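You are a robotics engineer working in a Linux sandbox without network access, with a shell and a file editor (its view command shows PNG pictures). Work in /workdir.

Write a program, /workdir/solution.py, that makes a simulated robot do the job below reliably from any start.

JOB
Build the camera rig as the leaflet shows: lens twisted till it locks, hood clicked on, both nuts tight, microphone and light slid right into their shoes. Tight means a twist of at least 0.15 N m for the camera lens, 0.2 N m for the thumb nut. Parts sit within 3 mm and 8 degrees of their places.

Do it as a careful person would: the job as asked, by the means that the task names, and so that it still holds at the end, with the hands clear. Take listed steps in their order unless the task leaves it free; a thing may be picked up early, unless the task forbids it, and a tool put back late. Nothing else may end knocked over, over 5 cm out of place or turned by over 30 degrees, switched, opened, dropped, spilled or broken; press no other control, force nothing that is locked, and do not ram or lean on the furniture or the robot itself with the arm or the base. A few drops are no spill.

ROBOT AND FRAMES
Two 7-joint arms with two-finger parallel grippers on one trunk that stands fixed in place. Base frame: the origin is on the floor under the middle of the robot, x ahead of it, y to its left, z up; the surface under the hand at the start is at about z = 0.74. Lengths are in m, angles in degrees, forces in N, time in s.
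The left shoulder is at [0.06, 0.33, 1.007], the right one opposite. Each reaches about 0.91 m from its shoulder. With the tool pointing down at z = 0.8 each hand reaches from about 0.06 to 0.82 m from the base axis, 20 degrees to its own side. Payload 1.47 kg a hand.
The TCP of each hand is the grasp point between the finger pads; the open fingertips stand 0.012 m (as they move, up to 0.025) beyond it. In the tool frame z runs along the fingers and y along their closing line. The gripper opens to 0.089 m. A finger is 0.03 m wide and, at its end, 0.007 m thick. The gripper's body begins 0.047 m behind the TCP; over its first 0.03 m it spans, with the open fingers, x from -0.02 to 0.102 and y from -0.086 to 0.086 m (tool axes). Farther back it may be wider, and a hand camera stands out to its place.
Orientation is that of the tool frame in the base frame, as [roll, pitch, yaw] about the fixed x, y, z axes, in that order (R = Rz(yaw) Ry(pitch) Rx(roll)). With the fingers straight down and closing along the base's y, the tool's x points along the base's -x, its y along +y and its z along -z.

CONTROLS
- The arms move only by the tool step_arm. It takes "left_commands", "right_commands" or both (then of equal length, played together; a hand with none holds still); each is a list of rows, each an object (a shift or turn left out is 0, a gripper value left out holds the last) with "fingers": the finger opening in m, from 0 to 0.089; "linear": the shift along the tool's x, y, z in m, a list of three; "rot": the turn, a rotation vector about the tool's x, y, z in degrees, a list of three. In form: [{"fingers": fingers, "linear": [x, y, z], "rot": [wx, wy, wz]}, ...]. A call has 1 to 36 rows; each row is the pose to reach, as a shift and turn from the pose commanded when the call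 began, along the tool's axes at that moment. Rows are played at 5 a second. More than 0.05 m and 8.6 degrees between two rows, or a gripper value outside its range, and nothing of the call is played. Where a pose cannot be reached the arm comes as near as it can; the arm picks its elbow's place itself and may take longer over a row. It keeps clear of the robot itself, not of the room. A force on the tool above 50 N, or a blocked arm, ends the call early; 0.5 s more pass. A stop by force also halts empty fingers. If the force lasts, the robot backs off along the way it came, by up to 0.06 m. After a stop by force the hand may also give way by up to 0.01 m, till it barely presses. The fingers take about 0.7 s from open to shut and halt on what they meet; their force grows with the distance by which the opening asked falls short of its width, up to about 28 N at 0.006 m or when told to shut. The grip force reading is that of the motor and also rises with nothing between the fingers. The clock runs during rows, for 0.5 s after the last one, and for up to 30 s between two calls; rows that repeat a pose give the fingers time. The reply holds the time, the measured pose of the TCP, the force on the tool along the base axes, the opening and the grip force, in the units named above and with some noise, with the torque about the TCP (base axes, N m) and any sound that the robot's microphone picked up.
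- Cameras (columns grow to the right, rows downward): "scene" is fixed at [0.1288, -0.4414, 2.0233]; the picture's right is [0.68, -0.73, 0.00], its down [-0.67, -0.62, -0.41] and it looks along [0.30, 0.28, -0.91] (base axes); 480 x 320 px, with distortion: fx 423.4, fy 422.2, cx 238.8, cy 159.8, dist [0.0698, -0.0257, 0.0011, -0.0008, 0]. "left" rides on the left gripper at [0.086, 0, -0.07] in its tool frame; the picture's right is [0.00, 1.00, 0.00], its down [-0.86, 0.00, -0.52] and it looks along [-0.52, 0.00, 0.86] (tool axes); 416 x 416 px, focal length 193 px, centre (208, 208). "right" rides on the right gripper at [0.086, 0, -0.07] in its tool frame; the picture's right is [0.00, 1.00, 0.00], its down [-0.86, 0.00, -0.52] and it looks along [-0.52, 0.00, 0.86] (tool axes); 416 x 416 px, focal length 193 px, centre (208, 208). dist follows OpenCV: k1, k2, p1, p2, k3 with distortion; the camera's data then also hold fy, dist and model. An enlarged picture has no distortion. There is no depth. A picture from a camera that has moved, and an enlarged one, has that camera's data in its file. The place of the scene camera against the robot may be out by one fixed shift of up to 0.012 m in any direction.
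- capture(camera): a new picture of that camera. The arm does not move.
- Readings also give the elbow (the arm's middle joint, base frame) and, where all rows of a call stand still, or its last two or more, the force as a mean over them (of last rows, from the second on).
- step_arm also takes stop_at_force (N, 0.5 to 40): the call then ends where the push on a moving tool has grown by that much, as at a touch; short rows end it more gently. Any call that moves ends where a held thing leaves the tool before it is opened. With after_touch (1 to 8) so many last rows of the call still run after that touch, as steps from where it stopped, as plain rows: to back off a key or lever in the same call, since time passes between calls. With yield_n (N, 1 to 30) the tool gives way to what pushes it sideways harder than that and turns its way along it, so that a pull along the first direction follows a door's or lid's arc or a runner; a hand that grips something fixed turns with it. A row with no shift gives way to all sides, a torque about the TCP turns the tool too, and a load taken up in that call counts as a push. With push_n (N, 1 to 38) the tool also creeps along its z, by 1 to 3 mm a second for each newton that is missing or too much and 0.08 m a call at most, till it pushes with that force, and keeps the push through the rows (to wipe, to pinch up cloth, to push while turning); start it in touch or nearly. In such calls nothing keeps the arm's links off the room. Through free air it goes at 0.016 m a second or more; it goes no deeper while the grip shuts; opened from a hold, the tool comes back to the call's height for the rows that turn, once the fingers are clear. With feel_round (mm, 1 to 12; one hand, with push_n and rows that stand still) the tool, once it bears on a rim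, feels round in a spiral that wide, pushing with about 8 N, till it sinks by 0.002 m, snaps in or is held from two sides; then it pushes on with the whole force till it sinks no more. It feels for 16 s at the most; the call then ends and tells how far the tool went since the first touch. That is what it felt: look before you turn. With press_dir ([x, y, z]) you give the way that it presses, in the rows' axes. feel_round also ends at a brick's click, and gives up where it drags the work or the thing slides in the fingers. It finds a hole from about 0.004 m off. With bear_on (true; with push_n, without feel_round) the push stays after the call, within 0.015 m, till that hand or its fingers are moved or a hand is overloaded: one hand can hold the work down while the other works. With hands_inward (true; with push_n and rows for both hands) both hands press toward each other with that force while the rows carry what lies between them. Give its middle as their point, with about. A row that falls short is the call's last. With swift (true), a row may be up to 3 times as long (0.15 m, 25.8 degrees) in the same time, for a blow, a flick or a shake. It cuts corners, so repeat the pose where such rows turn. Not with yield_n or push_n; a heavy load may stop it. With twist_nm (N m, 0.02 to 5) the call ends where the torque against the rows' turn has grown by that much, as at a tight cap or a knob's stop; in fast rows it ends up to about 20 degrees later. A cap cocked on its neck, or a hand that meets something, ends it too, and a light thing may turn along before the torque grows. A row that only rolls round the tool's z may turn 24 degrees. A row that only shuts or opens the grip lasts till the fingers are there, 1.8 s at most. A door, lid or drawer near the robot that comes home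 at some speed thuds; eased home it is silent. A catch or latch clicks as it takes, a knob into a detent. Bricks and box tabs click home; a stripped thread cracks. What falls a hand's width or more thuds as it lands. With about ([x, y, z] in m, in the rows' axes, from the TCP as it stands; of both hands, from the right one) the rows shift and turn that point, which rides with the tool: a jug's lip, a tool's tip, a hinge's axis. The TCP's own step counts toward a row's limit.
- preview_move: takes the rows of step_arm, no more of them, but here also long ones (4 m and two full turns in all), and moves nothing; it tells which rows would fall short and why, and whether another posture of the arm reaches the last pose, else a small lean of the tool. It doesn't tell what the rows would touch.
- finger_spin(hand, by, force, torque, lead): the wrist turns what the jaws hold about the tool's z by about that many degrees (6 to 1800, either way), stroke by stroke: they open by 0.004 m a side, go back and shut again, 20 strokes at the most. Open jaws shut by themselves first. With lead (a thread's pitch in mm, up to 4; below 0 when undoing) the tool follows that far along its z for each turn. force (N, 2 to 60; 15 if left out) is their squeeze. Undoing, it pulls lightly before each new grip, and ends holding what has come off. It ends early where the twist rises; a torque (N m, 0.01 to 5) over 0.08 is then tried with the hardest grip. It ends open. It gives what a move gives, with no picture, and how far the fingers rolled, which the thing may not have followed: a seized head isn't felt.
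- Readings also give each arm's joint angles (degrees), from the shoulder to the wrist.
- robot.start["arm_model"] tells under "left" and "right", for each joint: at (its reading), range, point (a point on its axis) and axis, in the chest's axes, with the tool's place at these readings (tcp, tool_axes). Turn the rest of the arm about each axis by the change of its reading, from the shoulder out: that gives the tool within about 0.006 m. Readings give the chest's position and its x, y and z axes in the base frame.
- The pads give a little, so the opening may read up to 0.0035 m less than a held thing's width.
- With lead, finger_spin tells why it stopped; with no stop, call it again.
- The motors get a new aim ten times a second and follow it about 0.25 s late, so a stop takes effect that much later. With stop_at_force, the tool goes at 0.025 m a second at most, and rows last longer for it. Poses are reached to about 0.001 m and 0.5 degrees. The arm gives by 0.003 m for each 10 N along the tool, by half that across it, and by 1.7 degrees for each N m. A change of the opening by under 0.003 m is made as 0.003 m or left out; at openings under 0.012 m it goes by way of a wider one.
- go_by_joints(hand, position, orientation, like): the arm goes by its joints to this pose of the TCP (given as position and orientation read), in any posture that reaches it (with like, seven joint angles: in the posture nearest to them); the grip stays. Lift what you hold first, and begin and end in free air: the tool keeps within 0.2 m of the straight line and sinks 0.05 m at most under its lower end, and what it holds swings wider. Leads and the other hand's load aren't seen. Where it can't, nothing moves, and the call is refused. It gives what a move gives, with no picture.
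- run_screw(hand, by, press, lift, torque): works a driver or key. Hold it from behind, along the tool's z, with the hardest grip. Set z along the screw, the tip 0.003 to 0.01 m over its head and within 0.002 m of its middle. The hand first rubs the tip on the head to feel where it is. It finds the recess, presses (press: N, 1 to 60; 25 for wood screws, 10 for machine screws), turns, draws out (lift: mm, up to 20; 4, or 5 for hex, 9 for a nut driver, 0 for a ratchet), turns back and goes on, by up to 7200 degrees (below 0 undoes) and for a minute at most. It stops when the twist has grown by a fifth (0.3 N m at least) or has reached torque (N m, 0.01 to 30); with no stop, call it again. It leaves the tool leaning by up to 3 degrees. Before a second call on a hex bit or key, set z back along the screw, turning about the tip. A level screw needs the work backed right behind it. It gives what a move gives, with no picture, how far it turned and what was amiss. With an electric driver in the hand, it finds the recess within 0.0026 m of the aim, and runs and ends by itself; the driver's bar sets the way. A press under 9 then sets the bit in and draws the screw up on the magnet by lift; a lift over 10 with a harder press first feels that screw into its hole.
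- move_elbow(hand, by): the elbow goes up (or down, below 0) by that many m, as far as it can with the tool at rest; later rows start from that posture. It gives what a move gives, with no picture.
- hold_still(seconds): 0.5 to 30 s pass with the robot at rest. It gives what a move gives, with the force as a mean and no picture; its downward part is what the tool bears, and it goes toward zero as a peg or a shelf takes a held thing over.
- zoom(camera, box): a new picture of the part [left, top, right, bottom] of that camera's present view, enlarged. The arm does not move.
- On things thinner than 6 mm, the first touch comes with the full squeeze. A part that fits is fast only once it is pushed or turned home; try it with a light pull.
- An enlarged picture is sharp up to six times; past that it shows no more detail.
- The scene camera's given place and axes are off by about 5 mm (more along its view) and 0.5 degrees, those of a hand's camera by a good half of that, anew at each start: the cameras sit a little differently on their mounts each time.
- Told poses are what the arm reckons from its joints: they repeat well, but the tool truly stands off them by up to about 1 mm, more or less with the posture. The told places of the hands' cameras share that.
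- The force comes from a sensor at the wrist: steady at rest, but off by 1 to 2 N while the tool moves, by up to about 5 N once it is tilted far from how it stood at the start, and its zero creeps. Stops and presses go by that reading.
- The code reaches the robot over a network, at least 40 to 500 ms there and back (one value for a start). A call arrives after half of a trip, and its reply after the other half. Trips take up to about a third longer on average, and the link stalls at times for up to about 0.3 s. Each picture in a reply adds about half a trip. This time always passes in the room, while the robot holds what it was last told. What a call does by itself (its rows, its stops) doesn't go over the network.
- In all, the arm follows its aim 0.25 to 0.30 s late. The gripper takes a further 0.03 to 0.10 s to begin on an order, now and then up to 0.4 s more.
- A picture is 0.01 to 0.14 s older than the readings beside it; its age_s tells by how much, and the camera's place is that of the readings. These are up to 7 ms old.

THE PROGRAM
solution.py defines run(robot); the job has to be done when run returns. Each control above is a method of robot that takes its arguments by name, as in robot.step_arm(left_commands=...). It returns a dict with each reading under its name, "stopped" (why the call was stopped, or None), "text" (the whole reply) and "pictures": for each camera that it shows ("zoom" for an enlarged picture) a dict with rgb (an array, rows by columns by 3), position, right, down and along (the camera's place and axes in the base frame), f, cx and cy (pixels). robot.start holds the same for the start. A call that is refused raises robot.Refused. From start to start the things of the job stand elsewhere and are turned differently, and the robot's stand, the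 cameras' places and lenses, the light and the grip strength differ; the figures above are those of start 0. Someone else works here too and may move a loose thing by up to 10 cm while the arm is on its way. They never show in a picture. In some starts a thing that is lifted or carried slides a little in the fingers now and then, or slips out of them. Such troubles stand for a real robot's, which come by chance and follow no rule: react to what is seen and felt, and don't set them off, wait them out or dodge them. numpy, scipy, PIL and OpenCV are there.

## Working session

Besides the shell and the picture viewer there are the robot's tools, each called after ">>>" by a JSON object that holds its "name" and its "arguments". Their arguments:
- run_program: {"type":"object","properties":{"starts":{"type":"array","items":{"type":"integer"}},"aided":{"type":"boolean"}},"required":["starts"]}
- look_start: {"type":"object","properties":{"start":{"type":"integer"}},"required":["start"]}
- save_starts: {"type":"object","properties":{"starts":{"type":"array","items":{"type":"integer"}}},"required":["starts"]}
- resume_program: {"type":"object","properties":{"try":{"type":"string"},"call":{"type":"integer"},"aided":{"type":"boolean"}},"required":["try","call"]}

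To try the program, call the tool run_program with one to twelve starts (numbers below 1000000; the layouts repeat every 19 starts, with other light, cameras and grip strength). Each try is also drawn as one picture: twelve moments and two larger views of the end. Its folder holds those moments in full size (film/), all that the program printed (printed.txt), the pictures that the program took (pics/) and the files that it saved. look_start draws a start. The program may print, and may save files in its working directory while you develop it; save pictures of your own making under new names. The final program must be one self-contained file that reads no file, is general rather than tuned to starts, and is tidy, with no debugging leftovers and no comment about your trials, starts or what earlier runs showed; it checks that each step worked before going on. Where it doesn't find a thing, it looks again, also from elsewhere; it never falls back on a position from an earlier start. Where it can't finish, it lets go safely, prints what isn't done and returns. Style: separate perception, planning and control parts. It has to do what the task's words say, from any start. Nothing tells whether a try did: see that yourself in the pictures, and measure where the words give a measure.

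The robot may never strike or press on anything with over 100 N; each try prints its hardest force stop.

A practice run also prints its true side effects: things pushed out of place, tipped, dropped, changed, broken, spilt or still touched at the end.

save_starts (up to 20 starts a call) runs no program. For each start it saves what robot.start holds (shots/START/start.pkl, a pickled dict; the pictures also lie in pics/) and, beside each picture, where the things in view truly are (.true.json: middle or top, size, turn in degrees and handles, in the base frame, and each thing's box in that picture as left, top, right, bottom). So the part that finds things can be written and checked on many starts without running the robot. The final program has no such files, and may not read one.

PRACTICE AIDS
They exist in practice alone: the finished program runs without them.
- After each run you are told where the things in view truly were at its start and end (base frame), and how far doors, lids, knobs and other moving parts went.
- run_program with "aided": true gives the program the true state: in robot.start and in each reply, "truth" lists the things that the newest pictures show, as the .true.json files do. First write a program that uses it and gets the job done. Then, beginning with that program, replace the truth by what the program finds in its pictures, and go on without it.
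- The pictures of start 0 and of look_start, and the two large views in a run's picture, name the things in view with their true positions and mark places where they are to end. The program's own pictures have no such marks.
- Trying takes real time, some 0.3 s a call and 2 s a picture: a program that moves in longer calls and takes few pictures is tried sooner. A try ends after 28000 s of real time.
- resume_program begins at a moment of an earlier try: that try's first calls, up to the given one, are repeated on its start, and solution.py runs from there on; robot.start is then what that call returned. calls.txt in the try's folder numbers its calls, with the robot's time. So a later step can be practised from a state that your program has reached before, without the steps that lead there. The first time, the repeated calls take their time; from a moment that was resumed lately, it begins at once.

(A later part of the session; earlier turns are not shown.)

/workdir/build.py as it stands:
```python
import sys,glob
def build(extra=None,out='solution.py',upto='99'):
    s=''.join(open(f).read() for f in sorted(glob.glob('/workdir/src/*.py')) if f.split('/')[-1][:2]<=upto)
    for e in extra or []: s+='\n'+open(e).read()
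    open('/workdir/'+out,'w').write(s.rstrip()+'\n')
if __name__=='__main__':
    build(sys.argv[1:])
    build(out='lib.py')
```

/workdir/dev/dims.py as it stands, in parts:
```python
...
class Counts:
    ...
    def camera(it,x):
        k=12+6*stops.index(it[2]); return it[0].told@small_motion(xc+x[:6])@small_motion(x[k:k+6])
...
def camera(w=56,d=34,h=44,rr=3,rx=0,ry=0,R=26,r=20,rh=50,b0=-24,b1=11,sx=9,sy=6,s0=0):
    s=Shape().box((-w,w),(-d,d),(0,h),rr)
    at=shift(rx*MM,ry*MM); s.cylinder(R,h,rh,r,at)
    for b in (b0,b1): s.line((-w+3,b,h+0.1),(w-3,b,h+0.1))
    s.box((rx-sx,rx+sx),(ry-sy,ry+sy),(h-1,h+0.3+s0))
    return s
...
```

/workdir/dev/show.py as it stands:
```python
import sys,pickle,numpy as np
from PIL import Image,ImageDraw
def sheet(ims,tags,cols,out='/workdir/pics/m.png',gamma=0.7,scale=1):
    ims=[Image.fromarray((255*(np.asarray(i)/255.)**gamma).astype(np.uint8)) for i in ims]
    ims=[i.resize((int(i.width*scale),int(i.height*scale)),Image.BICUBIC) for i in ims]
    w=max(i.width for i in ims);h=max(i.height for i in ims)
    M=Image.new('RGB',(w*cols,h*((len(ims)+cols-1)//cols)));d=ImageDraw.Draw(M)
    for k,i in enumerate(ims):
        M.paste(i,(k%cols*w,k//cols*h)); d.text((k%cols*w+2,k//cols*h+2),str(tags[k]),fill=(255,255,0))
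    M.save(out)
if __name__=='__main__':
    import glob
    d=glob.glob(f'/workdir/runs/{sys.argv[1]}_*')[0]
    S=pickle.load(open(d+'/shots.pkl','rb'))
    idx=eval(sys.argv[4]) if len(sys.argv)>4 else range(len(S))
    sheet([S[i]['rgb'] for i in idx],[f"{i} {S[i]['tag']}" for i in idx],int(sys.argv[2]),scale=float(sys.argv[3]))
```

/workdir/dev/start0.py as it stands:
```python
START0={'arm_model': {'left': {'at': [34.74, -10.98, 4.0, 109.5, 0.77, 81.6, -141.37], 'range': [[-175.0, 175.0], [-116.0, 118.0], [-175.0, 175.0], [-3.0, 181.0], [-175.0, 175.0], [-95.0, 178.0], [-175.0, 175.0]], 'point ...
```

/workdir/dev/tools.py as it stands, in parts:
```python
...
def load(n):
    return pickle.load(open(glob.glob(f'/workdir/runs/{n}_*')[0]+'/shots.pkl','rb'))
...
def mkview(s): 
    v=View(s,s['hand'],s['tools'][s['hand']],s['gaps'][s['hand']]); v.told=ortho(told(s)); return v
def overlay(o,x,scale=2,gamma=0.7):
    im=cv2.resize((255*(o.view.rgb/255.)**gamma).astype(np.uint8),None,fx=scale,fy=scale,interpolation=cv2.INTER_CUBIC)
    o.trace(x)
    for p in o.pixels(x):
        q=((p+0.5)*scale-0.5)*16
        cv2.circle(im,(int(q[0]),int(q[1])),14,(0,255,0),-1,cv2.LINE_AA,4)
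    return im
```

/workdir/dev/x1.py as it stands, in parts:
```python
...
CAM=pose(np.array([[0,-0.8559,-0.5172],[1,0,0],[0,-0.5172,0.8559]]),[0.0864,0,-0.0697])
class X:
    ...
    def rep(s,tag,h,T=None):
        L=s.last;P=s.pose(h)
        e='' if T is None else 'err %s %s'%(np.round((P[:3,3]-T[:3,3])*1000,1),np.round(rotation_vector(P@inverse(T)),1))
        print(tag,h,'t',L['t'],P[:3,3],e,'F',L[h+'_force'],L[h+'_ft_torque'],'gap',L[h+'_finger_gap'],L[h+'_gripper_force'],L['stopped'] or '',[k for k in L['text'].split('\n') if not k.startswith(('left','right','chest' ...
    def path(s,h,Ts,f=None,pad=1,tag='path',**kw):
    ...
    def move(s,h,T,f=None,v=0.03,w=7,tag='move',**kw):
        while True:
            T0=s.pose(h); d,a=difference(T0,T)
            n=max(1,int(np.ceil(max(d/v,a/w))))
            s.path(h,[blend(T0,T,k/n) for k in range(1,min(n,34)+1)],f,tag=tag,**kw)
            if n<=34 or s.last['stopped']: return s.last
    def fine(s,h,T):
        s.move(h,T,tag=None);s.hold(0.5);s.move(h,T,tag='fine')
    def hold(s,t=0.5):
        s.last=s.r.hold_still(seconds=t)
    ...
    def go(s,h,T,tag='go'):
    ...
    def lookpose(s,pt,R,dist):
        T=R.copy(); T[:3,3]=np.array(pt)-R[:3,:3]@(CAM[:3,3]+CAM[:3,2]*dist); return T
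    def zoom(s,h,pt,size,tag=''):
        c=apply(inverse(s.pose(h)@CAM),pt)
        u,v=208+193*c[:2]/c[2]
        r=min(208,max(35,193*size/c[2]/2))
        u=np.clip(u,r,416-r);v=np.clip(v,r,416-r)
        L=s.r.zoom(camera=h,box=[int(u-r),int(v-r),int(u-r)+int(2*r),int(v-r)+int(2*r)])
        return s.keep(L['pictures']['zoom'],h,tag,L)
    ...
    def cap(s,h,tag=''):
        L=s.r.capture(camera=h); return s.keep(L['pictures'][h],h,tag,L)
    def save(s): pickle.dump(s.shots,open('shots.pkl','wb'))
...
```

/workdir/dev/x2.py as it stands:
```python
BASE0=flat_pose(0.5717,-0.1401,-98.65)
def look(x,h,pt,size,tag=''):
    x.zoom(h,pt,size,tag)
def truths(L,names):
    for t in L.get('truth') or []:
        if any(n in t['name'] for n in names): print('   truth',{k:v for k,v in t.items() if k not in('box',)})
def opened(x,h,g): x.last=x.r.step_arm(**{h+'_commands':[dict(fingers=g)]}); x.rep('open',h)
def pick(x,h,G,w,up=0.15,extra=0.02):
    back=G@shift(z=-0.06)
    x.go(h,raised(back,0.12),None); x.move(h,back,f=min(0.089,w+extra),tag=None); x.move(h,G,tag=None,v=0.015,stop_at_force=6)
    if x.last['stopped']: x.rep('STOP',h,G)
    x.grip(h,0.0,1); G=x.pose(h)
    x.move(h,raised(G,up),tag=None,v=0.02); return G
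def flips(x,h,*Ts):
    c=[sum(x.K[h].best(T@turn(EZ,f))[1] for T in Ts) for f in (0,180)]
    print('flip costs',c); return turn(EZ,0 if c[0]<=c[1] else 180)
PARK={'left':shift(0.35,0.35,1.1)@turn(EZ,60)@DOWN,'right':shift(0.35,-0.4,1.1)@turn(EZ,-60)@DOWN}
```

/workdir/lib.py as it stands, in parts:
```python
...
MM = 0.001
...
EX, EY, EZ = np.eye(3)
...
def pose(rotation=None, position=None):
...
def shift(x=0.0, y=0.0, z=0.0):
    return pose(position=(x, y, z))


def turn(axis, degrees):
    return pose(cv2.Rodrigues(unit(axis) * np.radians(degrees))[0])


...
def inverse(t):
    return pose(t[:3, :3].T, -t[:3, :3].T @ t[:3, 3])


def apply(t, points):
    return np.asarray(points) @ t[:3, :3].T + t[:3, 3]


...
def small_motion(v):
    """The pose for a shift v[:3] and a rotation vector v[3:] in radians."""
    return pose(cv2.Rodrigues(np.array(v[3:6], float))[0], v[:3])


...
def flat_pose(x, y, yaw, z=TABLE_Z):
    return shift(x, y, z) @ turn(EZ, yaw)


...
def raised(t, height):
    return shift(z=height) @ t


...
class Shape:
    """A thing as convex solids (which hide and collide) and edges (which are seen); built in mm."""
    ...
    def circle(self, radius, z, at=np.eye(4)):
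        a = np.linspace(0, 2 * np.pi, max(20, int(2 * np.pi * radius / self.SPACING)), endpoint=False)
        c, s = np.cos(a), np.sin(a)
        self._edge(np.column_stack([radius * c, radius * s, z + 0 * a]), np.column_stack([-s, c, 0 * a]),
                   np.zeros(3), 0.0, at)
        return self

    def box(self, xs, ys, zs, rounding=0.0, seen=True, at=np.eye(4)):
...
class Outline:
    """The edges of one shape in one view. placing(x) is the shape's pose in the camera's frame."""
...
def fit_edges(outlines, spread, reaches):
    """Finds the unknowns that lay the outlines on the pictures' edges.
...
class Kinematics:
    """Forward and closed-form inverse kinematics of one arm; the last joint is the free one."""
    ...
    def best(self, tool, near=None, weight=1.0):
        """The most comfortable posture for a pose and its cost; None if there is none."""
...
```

View /workdir/pics/m.png

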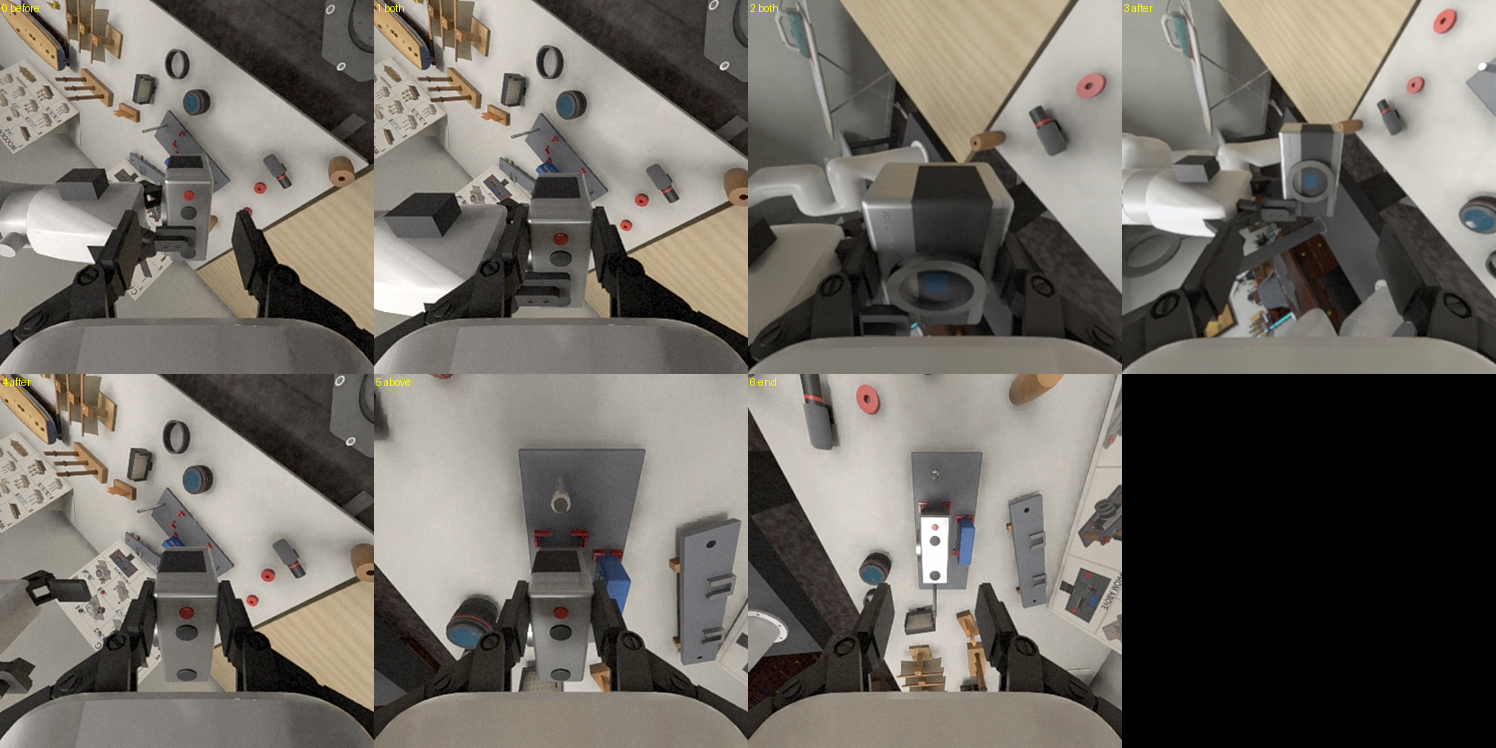

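```bash
cd /workdir; cat > /tmp/f4.py <<'E'
exec(open('/workdir/dev/dims.py').read())
S=load('010')
DOWN=pose(np.diag([-1.,1,-1]))
def tip(g): return 0.012+np.sqrt(0.055**2-(0.035465-(0.0888-g)/2)**2)-0.042039
def fingers(g):
    s=Shape();t=tip(g)*1000;g=g*500
    for k in(-1,1):
        s.box((-16,16),(k*g,k*(g+6.5)),(t-42,t),seen=False).box((-8,8),(k*(g+6),k*(g+13)),(t-45,t-9),seen=False)
    return s.box((-22,22),(-51,51),(-150,-47),seen=False)
cam=camera(d=33,rr=4,R=27,r=20.2,b0=-22.5,b1=10.5)
for x0,r in((-42,5),(-25,7),(36,7)): cam.circle(r,35,shift(x0*MM,0,22*MM)@turn(EX,-90))
gb=shift(-0.039,0.018+tip(0.044),0.022)@turn(EX,-90)@DOWN
ims=[]
for i in (1,4,5):
    s=S[i];v=mkview(s);C=inverse(v.told)@s['tools']['left']
    o=Outline(v,cam,lambda x:C@small_motion(x)@inverse(gb),[(fingers(.044),C)])
    x,e,sup=fit_edges([o],[3e-3,1e-3,3e-3,0.005,0.1,0.005],(5,4,3,2,2,1.5,1,1));print(x*1000,sup); ims.append(overlay(o,x,1.5))
sheet(ims,[1,4,5],3,gamma=1)
E
python3 /tmp/f4.py
```

```text
[-2.8937 -0.7253  1.5726 -1.3969 22.2852  2.5056] 0.7243407494307322
[-2.1177 -0.8733  0.8397 -0.9405 19.9547  3.3833] 0.7076253805482176
[-3.7565  0.1088  1.6758 -0.4539 15.1427  1.6241] 0.7282967668991035
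```

View /workdir/pics/m.png

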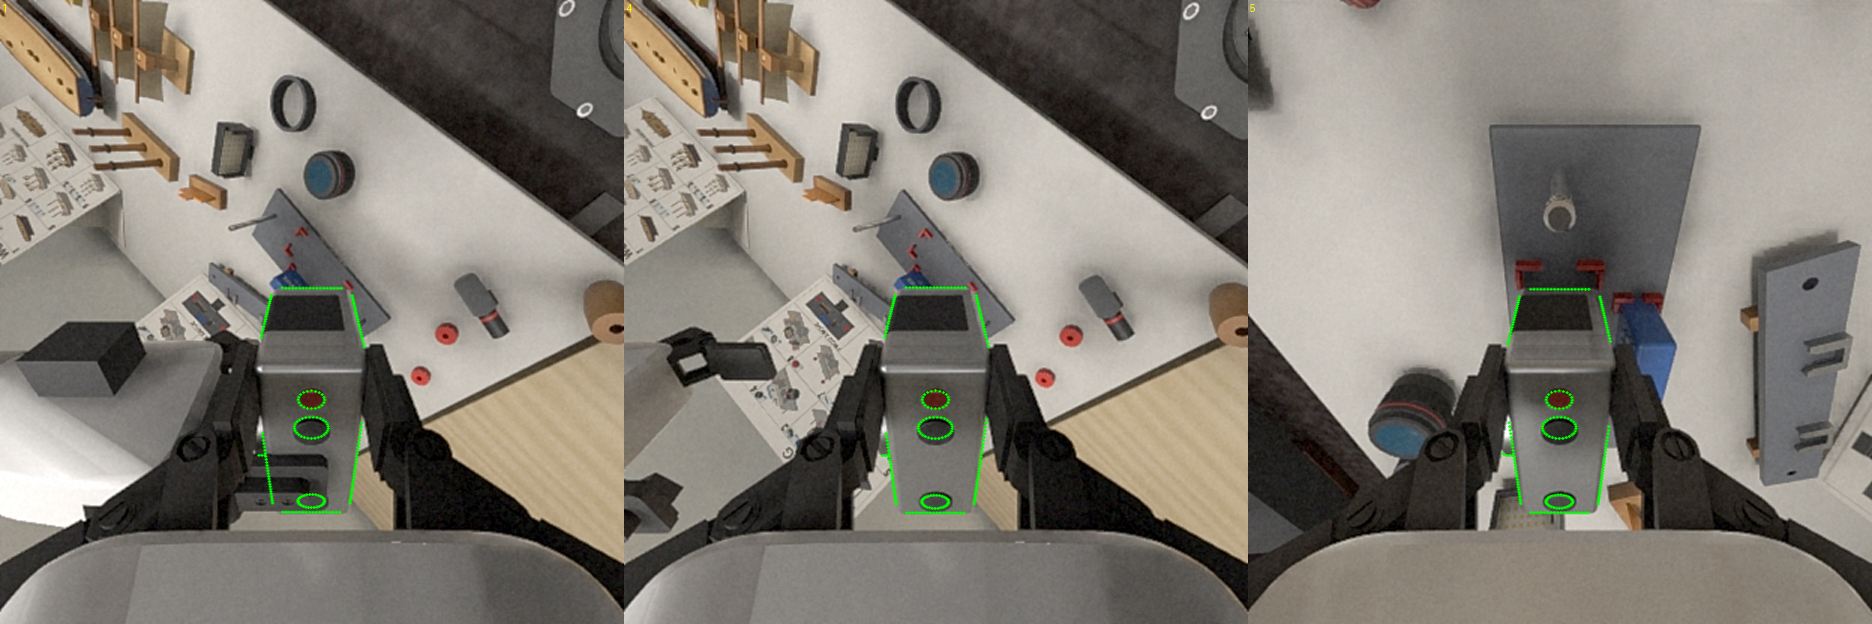

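```bash
cd /workdir; sed -i "s/,\[k for k in L\['text'\].*$/,[k for k in L['text'].split('\\\\n') if not k.startswith(('left','right','chest','t:','stopped'))] or '')/; s/L\['stopped'\] or ''/(L['stopped'] or '')[:75]/" dev/x1.py; grep -n "print(tag" dev/x1.py; cat > dev/e5.py <<'E'
def run(robot):
    x=X(robot);B=BASE0
    x.hold()
    U=B@shift(-0.002,-0.0175+0.022,0.013+0.034)@turn(EX,90)
    gb=shift(-0.039,0.017+tip(0.044),0.022)@turn(EX,-90)@DOWN
    P=U@gb
    x.fine('left',raised(P,0.02))
    x.move('left',raised(P,-0.004),v=0.004,stop_at_force=10,tag='down')
    x.hold(); x.rep('held','left')
    x.move('left',raised(P,0.006),v=0.004,tag='pull');x.hold(); x.rep('held','left')
    x.move('left',raised(P,-0.004),v=0.004,stop_at_force=4,tag='down')
    opened(x,'left',0.06); x.move('left',raised(P,0.15),tag=None)
    truths(robot.capture(camera='left'),['video camera'])
    x.go('left',PARK['left'],None)
    L=flat_pose(0.4286,-0.1860,0)
    gl=shift(z=0.028)@turn(EY,50)@DOWN@shift(z=-0.008)
    print('box side z',apply(gl,[-0.057,0,-0.084]),'cam',apply(gl,[0.106,0,-0.066]))
    if apply(gl,[0.106,0,-0.066])[2]<0.03: gl=gl@turn(EZ,180)
    c=[(x.K['right'].best(L@turn(EZ,a)@gl)[1],a) for a in range(-180,180,15)];print(sorted(c)[:8])
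    G=L@turn(EZ,min(c)[1])@gl
    pick(x,'right',G,0.054)
    x.zoom('right',apply(x.pose('right'),[0,0,0.01]),0.12,'lens')
    M=B@shift(0,-0.041,0.046)@turn(EX,90)      # lens seated
    a=max(range(0,360,90),key=lambda a:-(M@turn(EZ,a)@gl)[2,2])
    M=M@turn(EZ,a)
    def at(out,tw): return M@shift(z=out)@turn(EZ,-tw)@gl
    print([x.K['right'].best(at(0,t)) for t in(-25,0,25)])
    x.go('right',raised(at(0.03,0),0.12)); x.move('right',at(0.03,0)); x.cap('right','front')
    x.fine('right',at(0.01,-25)); x.cap('right','front')
    x.hold();x.rep('h','right')
    x.save()
E
python3 build.py dev/start0.py dev/x1.py dev/x2.py dev/e5.py
```

```text
17:        print(tag,h,'t',L['t'],P[:3,3],e,'F',L[h+'_force'],L[h+'_ft_torque'],'gap',L[h+'_finger_gap'],L[h+'_gripper_force'],(L['stopped'] or '')[:75],[k for k in L['text'].split('\n') if not k.startswith(('left','right','chest','t:','stopped'))] or '')
```

>>> {"name": "resume_program", "arguments": {"try": "010_start0", "call": 40, "aided": true}}

```text
start 0: the program ran to its end; ended at 117 s after 27 calls; force stops 1, the hardest at 50 N; side effects: none; picture: runs/011_start0/film.png
truly, at the start (base frame, m): rig base middle [0.572, -0.14, 0.793], turned -99.0 degrees; video camera middle [0.4, -0.078, 0.765], turned -86.0 degrees; battery pack middle [0.446, -0.419, 0.765], turned 166.0 degrees; top bar middle [0.732, -0.218, 0.762], turned -79.0 degrees; wooden grip middle [0.694, 0.041, 0.777], turned -29.0 degrees; wooden grip middle [0.355, 0.119, 0.777], turned -145.0 degrees; shotgun microphone middle [0.431, 0.054, 0.758], turned -16.0 degrees; video light middle [0.49, -0.338, 0.77], turned -176.0 degrees; amber filter middle [0.605, -0.397, 0.774], turned -74.0 degrees; camera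 lens middle [0.429, -0.186, 0.764], turned -81.0 degrees; lens hood middle [0.396, -0.28, 0.751], turned -34.0 degrees; thumb nut middle [0.58, 0.087, 0.747], turned -43.0 degrees; thumb nut middle [0.497, 0.06, 0.747], turned 124.0 degrees; large sail middle [0.455, -0.508, 0.784], turned -90.0 degrees; filter block middle [0.604, -0.397, 0.749], turned -74.0 degrees; large sail middle [0.455, -0.563, 0.784], turned -90.0 degrees
truly, at the end (base frame, m): rig base middle [0.572, -0.14, 0.793], turned -99.0 degrees; video camera middle [0.552, -0.137, 0.787], turned -99.0 degrees; battery pack middle [0.604, -0.145, 0.778], turned -99.0 degrees; top bar middle [0.732, -0.218, 0.762], turned -79.0 degrees; wooden grip middle [0.694, 0.041, 0.777], turned -29.0 degrees; wooden grip middle [0.355, 0.119, 0.777], turned -145.0 degrees; shotgun microphone middle [0.431, 0.054, 0.758], turned -16.0 degrees; video light middle [0.49, -0.338, 0.77], turned -176.0 degrees; amber filter middle [0.605, -0.397, 0.774], turned -74.0 degrees; camera lens middle [0.429, -0.186, 0.764], turned -81.0 degrees; lens hood middle [0.396, -0.28, 0.751], turned -34.0 degrees; thumb nut middle [0.58, 0.087, 0.747], turned -43.0 degrees; thumb nut middle [0.497, 0.06, 0.747], turned 124.0 degrees; bar rest middle [0.732, -0.218, 0.747], turned -79.0 degrees; filter block middle [0.604, -0.397, 0.749], turned -74.0 degrees; large sail middle [0.455, -0.508, 0.784], turned -90.0 degrees
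 0.0, -4.0] [0.14, -0.02, -0.01] gap 0.0439 27.9  
held left t 86.2 [ 0.5607 -0.0965  0.8319]  F [0.0, -0.1, -4.0] [0.15, -0.03, 0.0] gap 0.0439 27.5  
down left t 87.8 [ 0.5608 -0.0973  0.8258] err [ 0.2 -0.4  2.4] [ 0.   0.  -0.1] F [0.1, 0.2, -2.4] [0.09, -0.05, 0.01] gap 0.0439 27.7 stopped in row 4 (left hand): the force on the tool changed by as much as w 
open left t 89.7 [ 0.5604 -0.0973  0.825 ]  F [-0.3, 0.0, 0.2] [-0.02, -0.06, 0.0] gap 0.0596 0.1  
   truth {'name': 'video camera', 'centre': [0.552, -0.137, 0.787], 'size': [0.112, 0.068, 0.05], 'yaw': -99.0, 'tilt': 90, 'foot_top_z': [0.753, 0.821]}
box side z [0.1071 0.     0.0435] cam [-0.0114  0.      0.1568]
[(np.float64(0.13505068640655873), -45), (np.float64(0.1492861676725226), -60), (np.float64(0.17638237511095498), -30), (np.float64(0.22634213356103908), -75), (np.float64(0.30124474765693116), -15), (np.float64(0.38556140550671636), 105), (np.float64(0.38942209788511806), 90), (np.float64(0.4120457853737699), -90)]
STOP right t 102.8 [ 0.4616 -0.2188  0.8179] err [ 28.7 -28.5  44.8] [ 0.4 -0.2 -0.1] F [-3.7, 0.1, 3.4] [-0.14, -0.34, -0.09] gap 0.0736 0.1 stopped in row 2 (right hand): the force on the tool changed by as much as  ['stops so far: 1, the hardest at 50 N']
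grip right t 104.3 [ 0.4615 -0.2188  0.8181]  F [-3.2, 1.4, 4.1] [-0.2, -0.41, 0.0] gap 0.0 23.0  ['stops so far: 1, the hardest at 50 N']
[(array([ 48.0996,  19.9837,  -9.3478, 131.151 , -73.8191,  42.9652, -78.    ]), np.float64(0.39711947796028446)), (array([   9.4384,   14.6144,   18.8847,  137.8844, -103.8301,   27.1278,  -48.    ]), np.float64(0.6703165382268883)), (array([ -41.8486,   28.0349,   61.4174,  141.5402, -145.7735,   28.4621,  -14.    ]), np.float64(1.6466136328109464))]
go right t 109.8 [ 0.4689 -0.1243  0.9119] err [ 0.2  0.1 -0.2] [-0. -0.  0.] F [-0.7, -0.1, 0.0] [0.01, -0.09, 0.02] gap 0.0 22.9  ['stops so far: 1, the hardest at 50 N']
   dq [-1.4  0.1  1.3 -0.   0.  -0.2  0. ] [ 25. -10.   6. 147. -67.  26. -82.]
move right t 111.5 [ 0.4687 -0.1246  0.7918] err [-0.  -0.2 -0.3] [-0.  -0.  -0.1] F [0.1, 0.3, -0.3] [-0.05, -0.01, -0.03] gap 0.0 22.5  ['stops so far: 1, the hardest at 50 N']
fine right t 115.8 [ 0.4893 -0.1243  0.7917] err [0.4 0.6 0.1] [-0.   0.2  0.1] F [-0.8, 0.1, -0.2] [-0.03, -0.11, 0.04] gap 0.0 22.5  ['stops so far: 1, the hardest at 50 N']
h right t 117.2 [ 0.4893 -0.1244  0.7918]  F [-0.7, -0.1, -0.1] [0.0, -0.08, 0.04] gap 0.0 22.7  ['stops so far: 1, the hardest at 50 N']
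```

```bash
cd /workdir; cat runs/011_start0/calls.txt | sed -n '40,60p'; cat > dev/e5.py <<'E'
def lens_geo(B):
    gl=shift(z=0.028)@turn(EY,50)@DOWN@shift(z=-0.008)
    M=B@shift(0,-0.041,0.046)@turn(EX,90)
    a=max(range(0,360,90),key=lambda a:-(M@turn(EZ,a)@gl)[2,2])
    M=M@turn(EZ,a)
    return gl,lambda out,tw: M@shift(z=out)@turn(EZ,-tw)@gl
def run(robot):
    x=X(robot);B=BASE0
    x.hold()
    L=flat_pose(0.4286,-0.1860,0)
    gl,at=lens_geo(B)
    G=L@turn(EZ,105)@gl
    pick(x,'right',G,0.054)
    x.zoom('right',apply(x.pose('right'),[0,0,0.01]),0.12,'lens')
    x.go('right',raised(at(0.03,0),0.12)); x.move('right',at(0.03,0)); x.cap('right','front')
    x.go('left',x.lookpose(apply(B,[0,-0.05,0.046]),B@turn(EZ,180)@turn(EY,0)@DOWN,0.22)); 
    x.fine('right',at(0.01,-20)); x.cap('right','front'); x.zoom('left',apply(B,[0,-0.05,0.046]),0.14)
    x.hold();x.rep('h','right')
    x.save()
E
python3 build.py dev/start0.py dev/x1.py dev/x2.py dev/e5.py
```

```text
40 75.1 s capture
41 76.3 s hold_still
42 77.4 s step_arm
43 78.6 s hold_still
44 79.7 s step_arm
45 81.8 s step_arm
46 83.0 s hold_still
47 85.1 s step_arm
48 86.2 s hold_still
49 87.8 s step_arm
50 89.7 s step_arm
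51 91.9 s step_arm
52 92.0 s capture
53 97.6 s go_by_joints
54 99.6 s go_by_joints
55 101.3 s step_arm
56 102.8 s step_arm
57 104.3 s step_arm
58 106.8 s step_arm
59 107.0 s zoom
60 109.8 s go_by_joints
```

>>> {"name": "resume_program", "arguments": {"try": "011_start0", "call": 53, "aided": true}}

```text
start 0: the program ran to its end; ended at 130 s after 17 calls; force stops 0; side effects: rig lens is still touched; picture: runs/012_start0/film.png
truly, at the start (base frame, m): rig base middle [0.572, -0.14, 0.793], turned -99.0 degrees; video camera middle [0.4, -0.078, 0.765], turned -86.0 degrees; battery pack middle [0.446, -0.419, 0.765], turned 166.0 degrees; top bar middle [0.732, -0.218, 0.762], turned -79.0 degrees; wooden grip middle [0.694, 0.041, 0.777], turned -29.0 degrees; wooden grip middle [0.355, 0.119, 0.777], turned -145.0 degrees; shotgun microphone middle [0.431, 0.054, 0.758], turned -16.0 degrees; video light middle [0.49, -0.338, 0.77], turned -176.0 degrees; amber filter middle [0.605, -0.397, 0.774], turned -74.0 degrees; camera lens middle [0.429, -0.186, 0.764], turned -81.0 degrees; lens hood middle [0.396, -0.28, 0.751], turned -34.0 degrees; thumb nut middle [0.58, 0.087, 0.747], turned -43.0 degrees; thumb nut middle [0.497, 0.06, 0.747], turned 124.0 degrees; large sail middle [0.455, -0.508, 0.784], turned -90.0 degrees; filter block middle [0.604, -0.397, 0.749], turned -74.0 degrees; large sail middle [0.455, -0.563, 0.784], turned -90.0 degrees
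truly, at the end (base frame, m): rig base middle [0.572, -0.14, 0.793], turned -99.0 degrees; video camera middle [0.552, -0.137, 0.787], turned -99.0 degrees; battery pack middle [0.604, -0.145, 0.778], turned -99.0 degrees; top bar middle [0.732, -0.218, 0.762], turned -79.0 degrees; wooden grip middle [0.694, 0.041, 0.777], turned -29.0 degrees; wooden grip middle [0.355, 0.119, 0.777], turned -145.0 degrees; shotgun microphone middle [0.431, 0.054, 0.758], turned -16.0 degrees; video light middle [0.49, -0.338, 0.77], turned -176.0 degrees; amber filter middle [0.605, -0.397, 0.774], turned -74.0 degrees; camera lens middle [0.499, -0.128, 0.786], turned -98.0 degrees; lens hood middle [0.396, -0.28, 0.751], turned -34.0 degrees; thumb nut middle [0.58, 0.087, 0.747], turned -43.0 degrees; thumb nut middle [0.497, 0.06, 0.747], turned 124.0 degrees; bar rest middle [0.732, -0.218, 0.747], turned -79.0 degrees; filter block middle [0.604, -0.397, 0.749], turned -74.0 degrees; large sail middle [0.455, -0.508, 0.784], turned -90.0 degrees
grip right t 111.6 [ 0.4273 -0.1796  0.7734]  F [-0.4, -0.1, 0.4] [0.08, -0.04, 0.06] gap 0.0536 27.9  
go right t 120.3 [ 0.469  -0.124   0.9119] err [ 0.3  0.4 -0.2] [0.  0.1 0.1] F [-0.4, 0.3, -1.5] [-0.04, -0.06, -0.03] gap 0.0536 27.8  
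   dq [-1.2  0.1  1.   0.   0.2 -0.4 -0.3] [ 47. -10. -15. 146. -70.  29. -80.]
move right t 122.0 [ 0.4691 -0.1247  0.7921] err [ 0.4 -0.3 -0. ] [0.  0.1 0.1] F [-0.6, 0.1, -1.4] [-0.02, -0.08, 0.01] gap 0.0536 27.0  
go left t 124.8 [ 0.5176 -0.1604  0.9044] err [-0.6 -0.7 -0.2] [ 0.1 -0.1 -0.2] F [0.0, -0.2, 0.0] [0.0, 0.0, 0.0] gap 0.0596 0.1  
   dq [ 0.4  0.1 -0.5 -0.2  0.1  0.1 -0.2] [ 44.  45.   5.  62.  -4.  73. -50.]
fine right t 128.6 [ 0.4888 -0.1252  0.792 ] err [-0.   0.2  0.2] [-0.4 -0.1 -0.2] F [0.0, 0.0, -1.2] [0.0, 0.02, 0.0] gap 0.0536 27.9  
h right t 130.2 [ 0.4888 -0.1253  0.792 ]  F [0.0, 0.2, -1.1] [-0.01, 0.03, -0.02] gap 0.0536 27.1
```

```bash
cd /workdir; python3 dev/show.py 012 4 1.1; tail -3 runs/012_start0/calls.txt
```

```text
68 128.8 s capture
69 129.0 s zoom
70 130.2 s hold_still
```

View /workdir/pics/m.png

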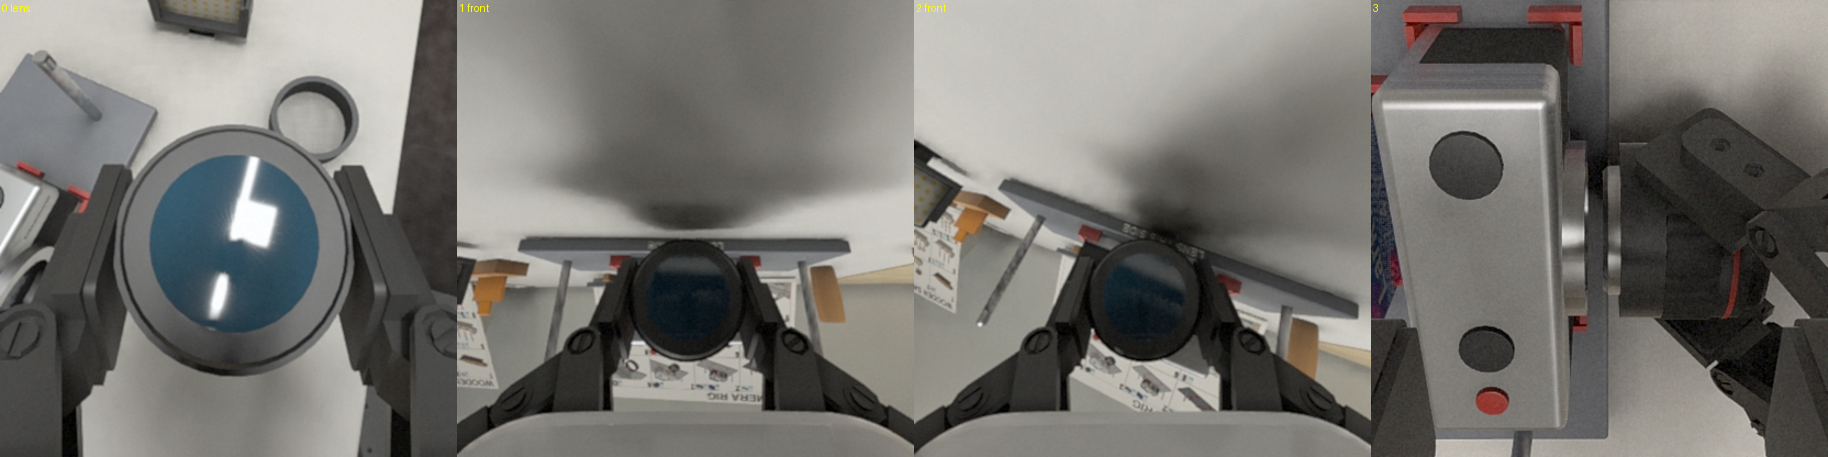

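```bash
cd /workdir; sed -n 1,5p dev/e5.py > dev/x3.py; cat >> dev/x3.py <<'E'
def felt(x,h,B,tag,zero=None,pt=None,t=0.6):
    x.hold(t); F=np.array(x.last[h+'_mean force']); M=np.array(x.last[h+'_ft_torque'])
    if zero is not None: F=F-zero[0]; M=M-zero[1]
    P=x.pose(h)[:3,3]
    if pt is not None: M=M+np.cross(P-apply(B,pt),F)
    print(tag,'p',(apply(inverse(B),P)*1000).round(1),'F',(F@B[:3,:3]).round(1),'M',(M@B[:3,:3]).round(2),x.last[h+'_finger_gap'])
    return F,M
def snd(x):
    k=[k for k in x.last['text'].split('\n') if not k.startswith(('left','right','chest','t:','stops so'))]
    if k: print('   >>',[a[:200] for a in k])
E
cat > dev/e6.py <<'E'
def run(robot):
    x=X(robot);B=BASE0
    gl,at=lens_geo(B); pt=[0,-0.07,0.046]
    z=felt(x,'right',B,'zero')
    for o in (5,4,3,2,1,0,-1):
        x.move('right',at(o*MM,-20),tag=None); snd(x); felt(x,'right',B,'in %d'%o,z,pt)
        if o in(3,-1): x.zoom('left',apply(B,[0,-0.05,0.046]),0.14)
    for t in (-10,0,10,20):
        x.move('right',at(-1*MM,t),tag=None,w=3); snd(x); felt(x,'right',B,'tw %d'%t,z,pt)
    x.zoom('left',apply(B,[0,-0.05,0.046]),0.14)
    for o in (1,3):
        x.move('right',at(o*MM,20),tag=None); snd(x); felt(x,'right',B,'out %d'%o,z,pt)
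    x.zoom('left',apply(B,[0,-0.05,0.046]),0.14)
    x.save()
E
python3 build.py dev/start0.py dev/x1.py dev/x2.py dev/x3.py dev/e6.py
```

```text
(no output)
```

>>> {"name": "resume_program", "arguments": {"try": "012_start0", "call": 70, "aided": true}}

```text
start 0: the program crashed; ended at 130 s after 0 calls; force stops 0; side effects: rig lens is still touched; picture: runs/013_start0/film.png
truly, at the start (base frame, m): rig base middle [0.572, -0.14, 0.793], turned -99.0 degrees; video camera middle [0.4, -0.078, 0.765], turned -86.0 degrees; battery pack middle [0.446, -0.419, 0.765], turned 166.0 degrees; top bar middle [0.732, -0.218, 0.762], turned -79.0 degrees; wooden grip middle [0.694, 0.041, 0.777], turned -29.0 degrees; wooden grip middle [0.355, 0.119, 0.777], turned -145.0 degrees; shotgun microphone middle [0.431, 0.054, 0.758], turned -16.0 degrees; video light middle [0.49, -0.338, 0.77], turned -176.0 degrees; amber filter middle [0.605, -0.397, 0.774], turned -74.0 degrees; camera lens middle [0.429, -0.186, 0.764], turned -81.0 degrees; lens hood middle [0.396, -0.28, 0.751], turned -34.0 degrees; thumb nut middle [0.58, 0.087, 0.747], turned -43.0 degrees; thumb nut middle [0.497, 0.06, 0.747], turned 124.0 degrees; large sail middle [0.455, -0.508, 0.784], turned -90.0 degrees; filter block middle [0.604, -0.397, 0.749], turned -74.0 degrees; large sail middle [0.455, -0.563, 0.784], turned -90.0 degrees
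truly, at the end (base frame, m): rig base middle [0.572, -0.14, 0.793], turned -99.0 degrees; video camera middle [0.552, -0.137, 0.787], turned -99.0 degrees; battery pack middle [0.604, -0.145, 0.778], turned -99.0 degrees; top bar middle [0.732, -0.218, 0.762], turned -79.0 degrees; wooden grip middle [0.694, 0.041, 0.777], turned -29.0 degrees; wooden grip middle [0.355, 0.119, 0.777], turned -145.0 degrees; shotgun microphone middle [0.431, 0.054, 0.758], turned -16.0 degrees; video light middle [0.49, -0.338, 0.77], turned -176.0 degrees; amber filter middle [0.605, -0.397, 0.774], turned -74.0 degrees; camera lens middle [0.499, -0.128, 0.786], turned -98.0 degrees; lens hood middle [0.396, -0.28, 0.751], turned -34.0 degrees; thumb nut middle [0.58, 0.087, 0.747], turned -43.0 degrees; thumb nut middle [0.497, 0.06, 0.747], turned 124.0 degrees; bar rest middle [0.732, -0.218, 0.747], turned -79.0 degrees; filter block middle [0.604, -0.397, 0.749], turned -74.0 degrees; large sail middle [0.455, -0.508, 0.784], turned -90.0 degrees
Traceback (most recent call last):
  File "solution.py", line 541, in run
    gl,at=lens_geo(B); pt=[0,-0.07,0.046]
    ^^^^^
TypeError: cannot unpack non-iterable NoneType object
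```

```bash
cd /workdir; python3 dev/show.py 013 4 1.0
```

```text
Traceback (most recent call last):
  File "/workdir/dev/show.py", line 14, in <module>
    S=pickle.load(open(d+'/shots.pkl','rb'))
                  ~~~~^^^^^^^^^^^^^^^^^^^^^
FileNotFoundError: [Errno 2] No such file or directory: '/workdir/runs/013_start0/shots.pkl'
```

View /workdir/pics/m.png

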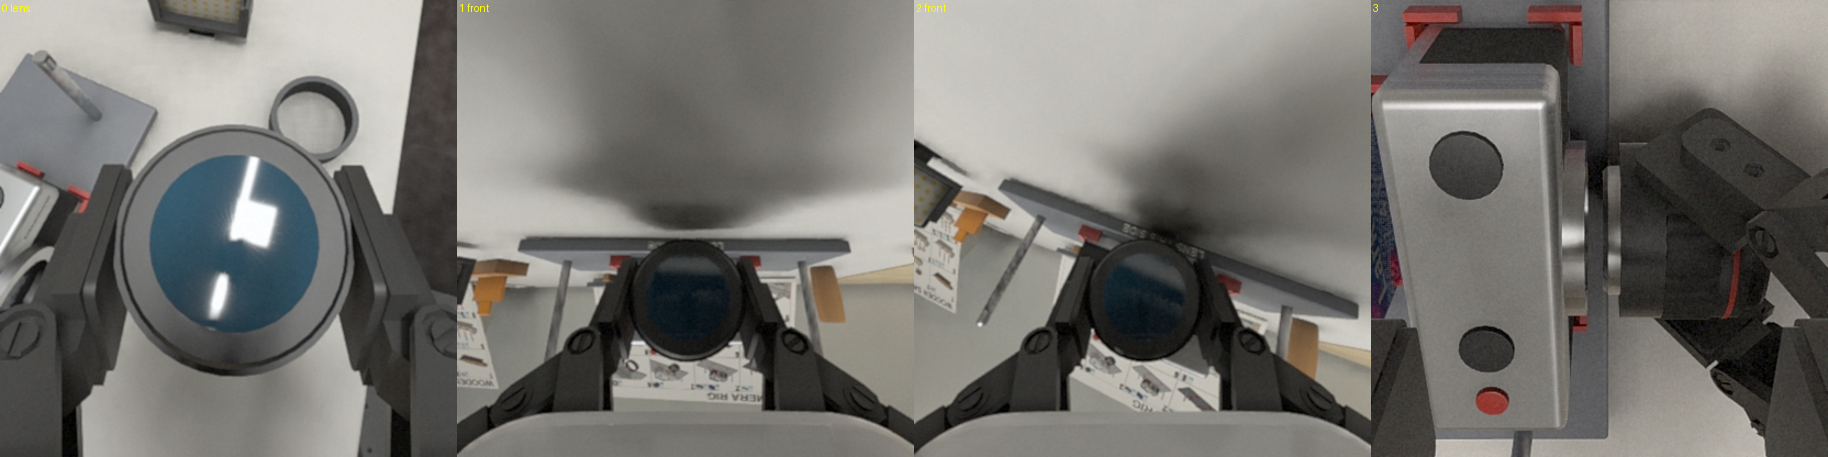

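```bash
cd /workdir; sed -i '5a\    return gl,lambda out,tw: M@shift(z=out)@turn(EZ,-tw)@gl' dev/x3.py; python3 build.py dev/start0.py dev/x1.py dev/x2.py dev/x3.py dev/e6.py
```

```text
(no output)
```

>>> {"name": "resume_program", "arguments": {"try": "012_start0", "call": 70, "aided": true}}

```text
start 0: the program ran to its end; ended at 166 s after 31 calls; force stops 1, the hardest at 56 N; side effects: rig lens is still touched; picture: runs/014_start0/film.png
truly, at the start (base frame, m): rig base middle [0.572, -0.14, 0.793], turned -99.0 degrees; video camera middle [0.4, -0.078, 0.765], turned -86.0 degrees; battery pack middle [0.446, -0.419, 0.765], turned 166.0 degrees; top bar middle [0.732, -0.218, 0.762], turned -79.0 degrees; wooden grip middle [0.694, 0.041, 0.777], turned -29.0 degrees; wooden grip middle [0.355, 0.119, 0.777], turned -145.0 degrees; shotgun microphone middle [0.431, 0.054, 0.758], turned -16.0 degrees; video light middle [0.49, -0.338, 0.77], turned -176.0 degrees; amber filter middle [0.605, -0.397, 0.774], turned -74.0 degrees; camera lens middle [0.429, -0.186, 0.764], turned -81.0 degrees; lens hood middle [0.396, -0.28, 0.751], turned -34.0 degrees; thumb nut middle [0.58, 0.087, 0.747], turned -43.0 degrees; thumb nut middle [0.497, 0.06, 0.747], turned 124.0 degrees; large sail middle [0.455, -0.508, 0.784], turned -90.0 degrees; filter block middle [0.604, -0.397, 0.749], turned -74.0 degrees; large sail middle [0.455, -0.563, 0.784], turned -90.0 degrees
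truly, at the end (base frame, m): rig base middle [0.575, -0.133, 0.793], turned -98.0 degrees; video camera middle [0.553, -0.13, 0.792], turned -99.0 degrees; battery pack middle [0.607, -0.138, 0.778], turned -98.0 degrees; top bar middle [0.732, -0.218, 0.762], turned -79.0 degrees; wooden grip middle [0.694, 0.041, 0.777], turned -29.0 degrees; wooden grip middle [0.355, 0.119, 0.777], turned -145.0 degrees; shotgun microphone middle [0.431, 0.054, 0.758], turned -16.0 degrees; video light middle [0.49, -0.338, 0.77], turned -176.0 degrees; amber filter middle [0.605, -0.397, 0.774], turned -74.0 degrees; camera lens middle [0.51, -0.123, 0.79], turned 79.0 degrees; lens hood middle [0.396, -0.28, 0.751], turned -34.0 degrees; thumb nut middle [0.58, 0.087, 0.747], turned -43.0 degrees; thumb nut middle [0.497, 0.06, 0.747], turned 124.0 degrees; bar rest middle [0.732, -0.218, 0.747], turned -79.0 degrees; filter block middle [0.604, -0.397, 0.749], turned -74.0 degrees; large sail middle [0.455, -0.508, 0.784], turned -90.0 degrees
zero p [ -2.  -84.3  52. ] F [-0.  -0.  -1.2] M [-0.03 -0.   -0.01] 0.0536
in 5 p [ -2.1 -78.8  51.6] F [ 0.1 -0.3 -0.5] M [ 0.08 -0.02  0.  ] 0.0536
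in 4 p [ -1.9 -78.4  51.6] F [ 0.  -0.7 -0.1] M [0.09 0.01 0.03] 0.0536
in 3 p [ -1.9 -77.2  51.9] F [-0.1 -0.9 -0.4] M [ 0.15 -0.03  0.03] 0.0536
in 2 p [ -2.1 -75.4  52. ] F [0.3 0.6 0.5] M [0.07 0.05 0.08] 0.0536
in 1 p [ -2.2 -75.7  51.9] F [ 0.4 -0.3  1.4] M [ 0.13 -0.02  0.01] 0.0536
in 0 p [ -2.  -74.9  52. ] F [ 1.6 -2.4  1.2] M [ 0.17 -0.05 -0.05] 0.0536
in -1 p [ -2.1 -74.5  52.1] F [ 1.7 -6.3  2.4] M [ 0.2  -0.05 -0.2 ] 0.0536
tw -10 p [ -1.3 -74.4  52.1] F [ 2.7 -7.8  4.7] M [ 0.15  0.04 -0.28] 0.0536
tw 0 p [ -0.1 -74.4  52.5] F [  2.1 -10.3   7.3] M [ 0.06 -0.29 -0.37] 0.0536
tw 10 p [ -2.3 -73.   51.6] F [-12.2  -8.8  10.7] M [ 0.45 -2.37 -1.04] 0.0536
tw 20 p [ -9.9 -72.4  60.2] F [-35.  -15.1  17. ] M [ 1.34 -5.07 -1.91] 0.0536
   >> ['stopped in row 2 (left hand): the force on the tool passed its limit at 56 N (the readings are from after the stop) (hand on the other arm); the commanded pose is now the measured one']
out 1 p [ -8.8 -73.5  58.9] F [-0.1 -2.9 -1.4] M [ 0.19 -0.45 -0.32] 0.0536
out 3 p [ -4.3 -74.3  55.3] F [-10.8   0.3   0.9] M [ 0.47 -1.17 -0.38] 0.0536
```

```bash
cd /workdir; python3 dev/show.py 014 4 1.0
```

```text
(no output)
```

```bash
cd /workdir; cat > dev/e6.py <<'E'
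def run(robot):
    x=X(robot);B=BASE0
    gl,at=lens_geo(B); pt=[0,-0.07,0.046]
    x.move('left',shift(0.02,0.08,0.1)@x.pose('left'),tag=None)
    x.go('left',x.lookpose(apply(B,[0,-0.045,0.046]),B@turn(EZ,0)@turn(EY,-70)@DOWN,0.30),None)
    z=felt(x,'right',B,'zero')
    for o in (5,4,3,2,1,0,-1):
        x.move('right',at(o*MM,-20),tag=None); snd(x); felt(x,'right',B,'in %d'%o,z,pt)
        if o in(3,-1): x.zoom('left',apply(B,[0,-0.05,0.046]),0.14)
    for t in (-10,0,10,20):
        x.move('right',at(-1*MM,t),tag=None,w=3); snd(x); felt(x,'right',B,'tw %d'%t,z,pt)
    x.zoom('left',apply(B,[0,-0.05,0.046]),0.14)
    for o in (1,3):
        x.move('right',at(o*MM,20),tag=None); snd(x); felt(x,'right',B,'out %d'%o,z,pt)
    x.zoom('left',apply(B,[0,-0.05,0.046]),0.14)
    x.save()
E
python3 - <<'E'
exec(open('/workdir/lib.py').read());exec(open('/workdir/dev/start0.py').read());exec(open('/workdir/dev/x1.py').read());exec(open('/workdir/dev/x2.py').read())
B=BASE0
for a in(0,180):
  for t in (-70,-40,-20,20):
    T=X.lookpose(None,apply(B,[0,-0.045,0.046]),B@turn(EY,t)@turn(EZ,a)@DOWN,0.3); print(a,t,apply(inverse(B),T[:3,3]),apply(inverse(B),(T@CAM)[:3,3]),Kinematics(START0,'left').best(T)[1])
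E
```

```text
0 -70 [-0.1993 -0.045   0.0454] [-0.2944 -0.045  -0.012 ] 0.2914920953622324
0 -40 [-0.1729 -0.045   0.1451] [-0.2839 -0.045   0.143 ] 0.1364208981517307
0 -20 [-0.1286 -0.045   0.1983] [-0.2336 -0.045   0.2342] 0.03892342828854335
0 20 [-0.0006 -0.045   0.2453] [-0.058  -0.045   0.3404] inf
180 -70 [-0.1523 -0.045   0.1746] [-0.1882 -0.045   0.2796] 0.3203515866485773
180 -40 [-0.0676 -0.045   0.2335] [-0.0462 -0.045   0.3424] 0.12083114758935427
180 -20 [ 0.0006 -0.045   0.2453] [ 0.058  -0.045   0.3404] 0.0229646360635107
180 20 [ 0.1286 -0.045   0.1983] [ 0.2336 -0.045   0.2342] inf
```

```bash
cd /workdir; sed -i 's/turn(EY,-70)/turn(EY,-40)/' dev/e6.py; python3 build.py dev/start0.py dev/x1.py dev/x2.py dev/x3.py dev/e6.py
```

```text
(no output)
```

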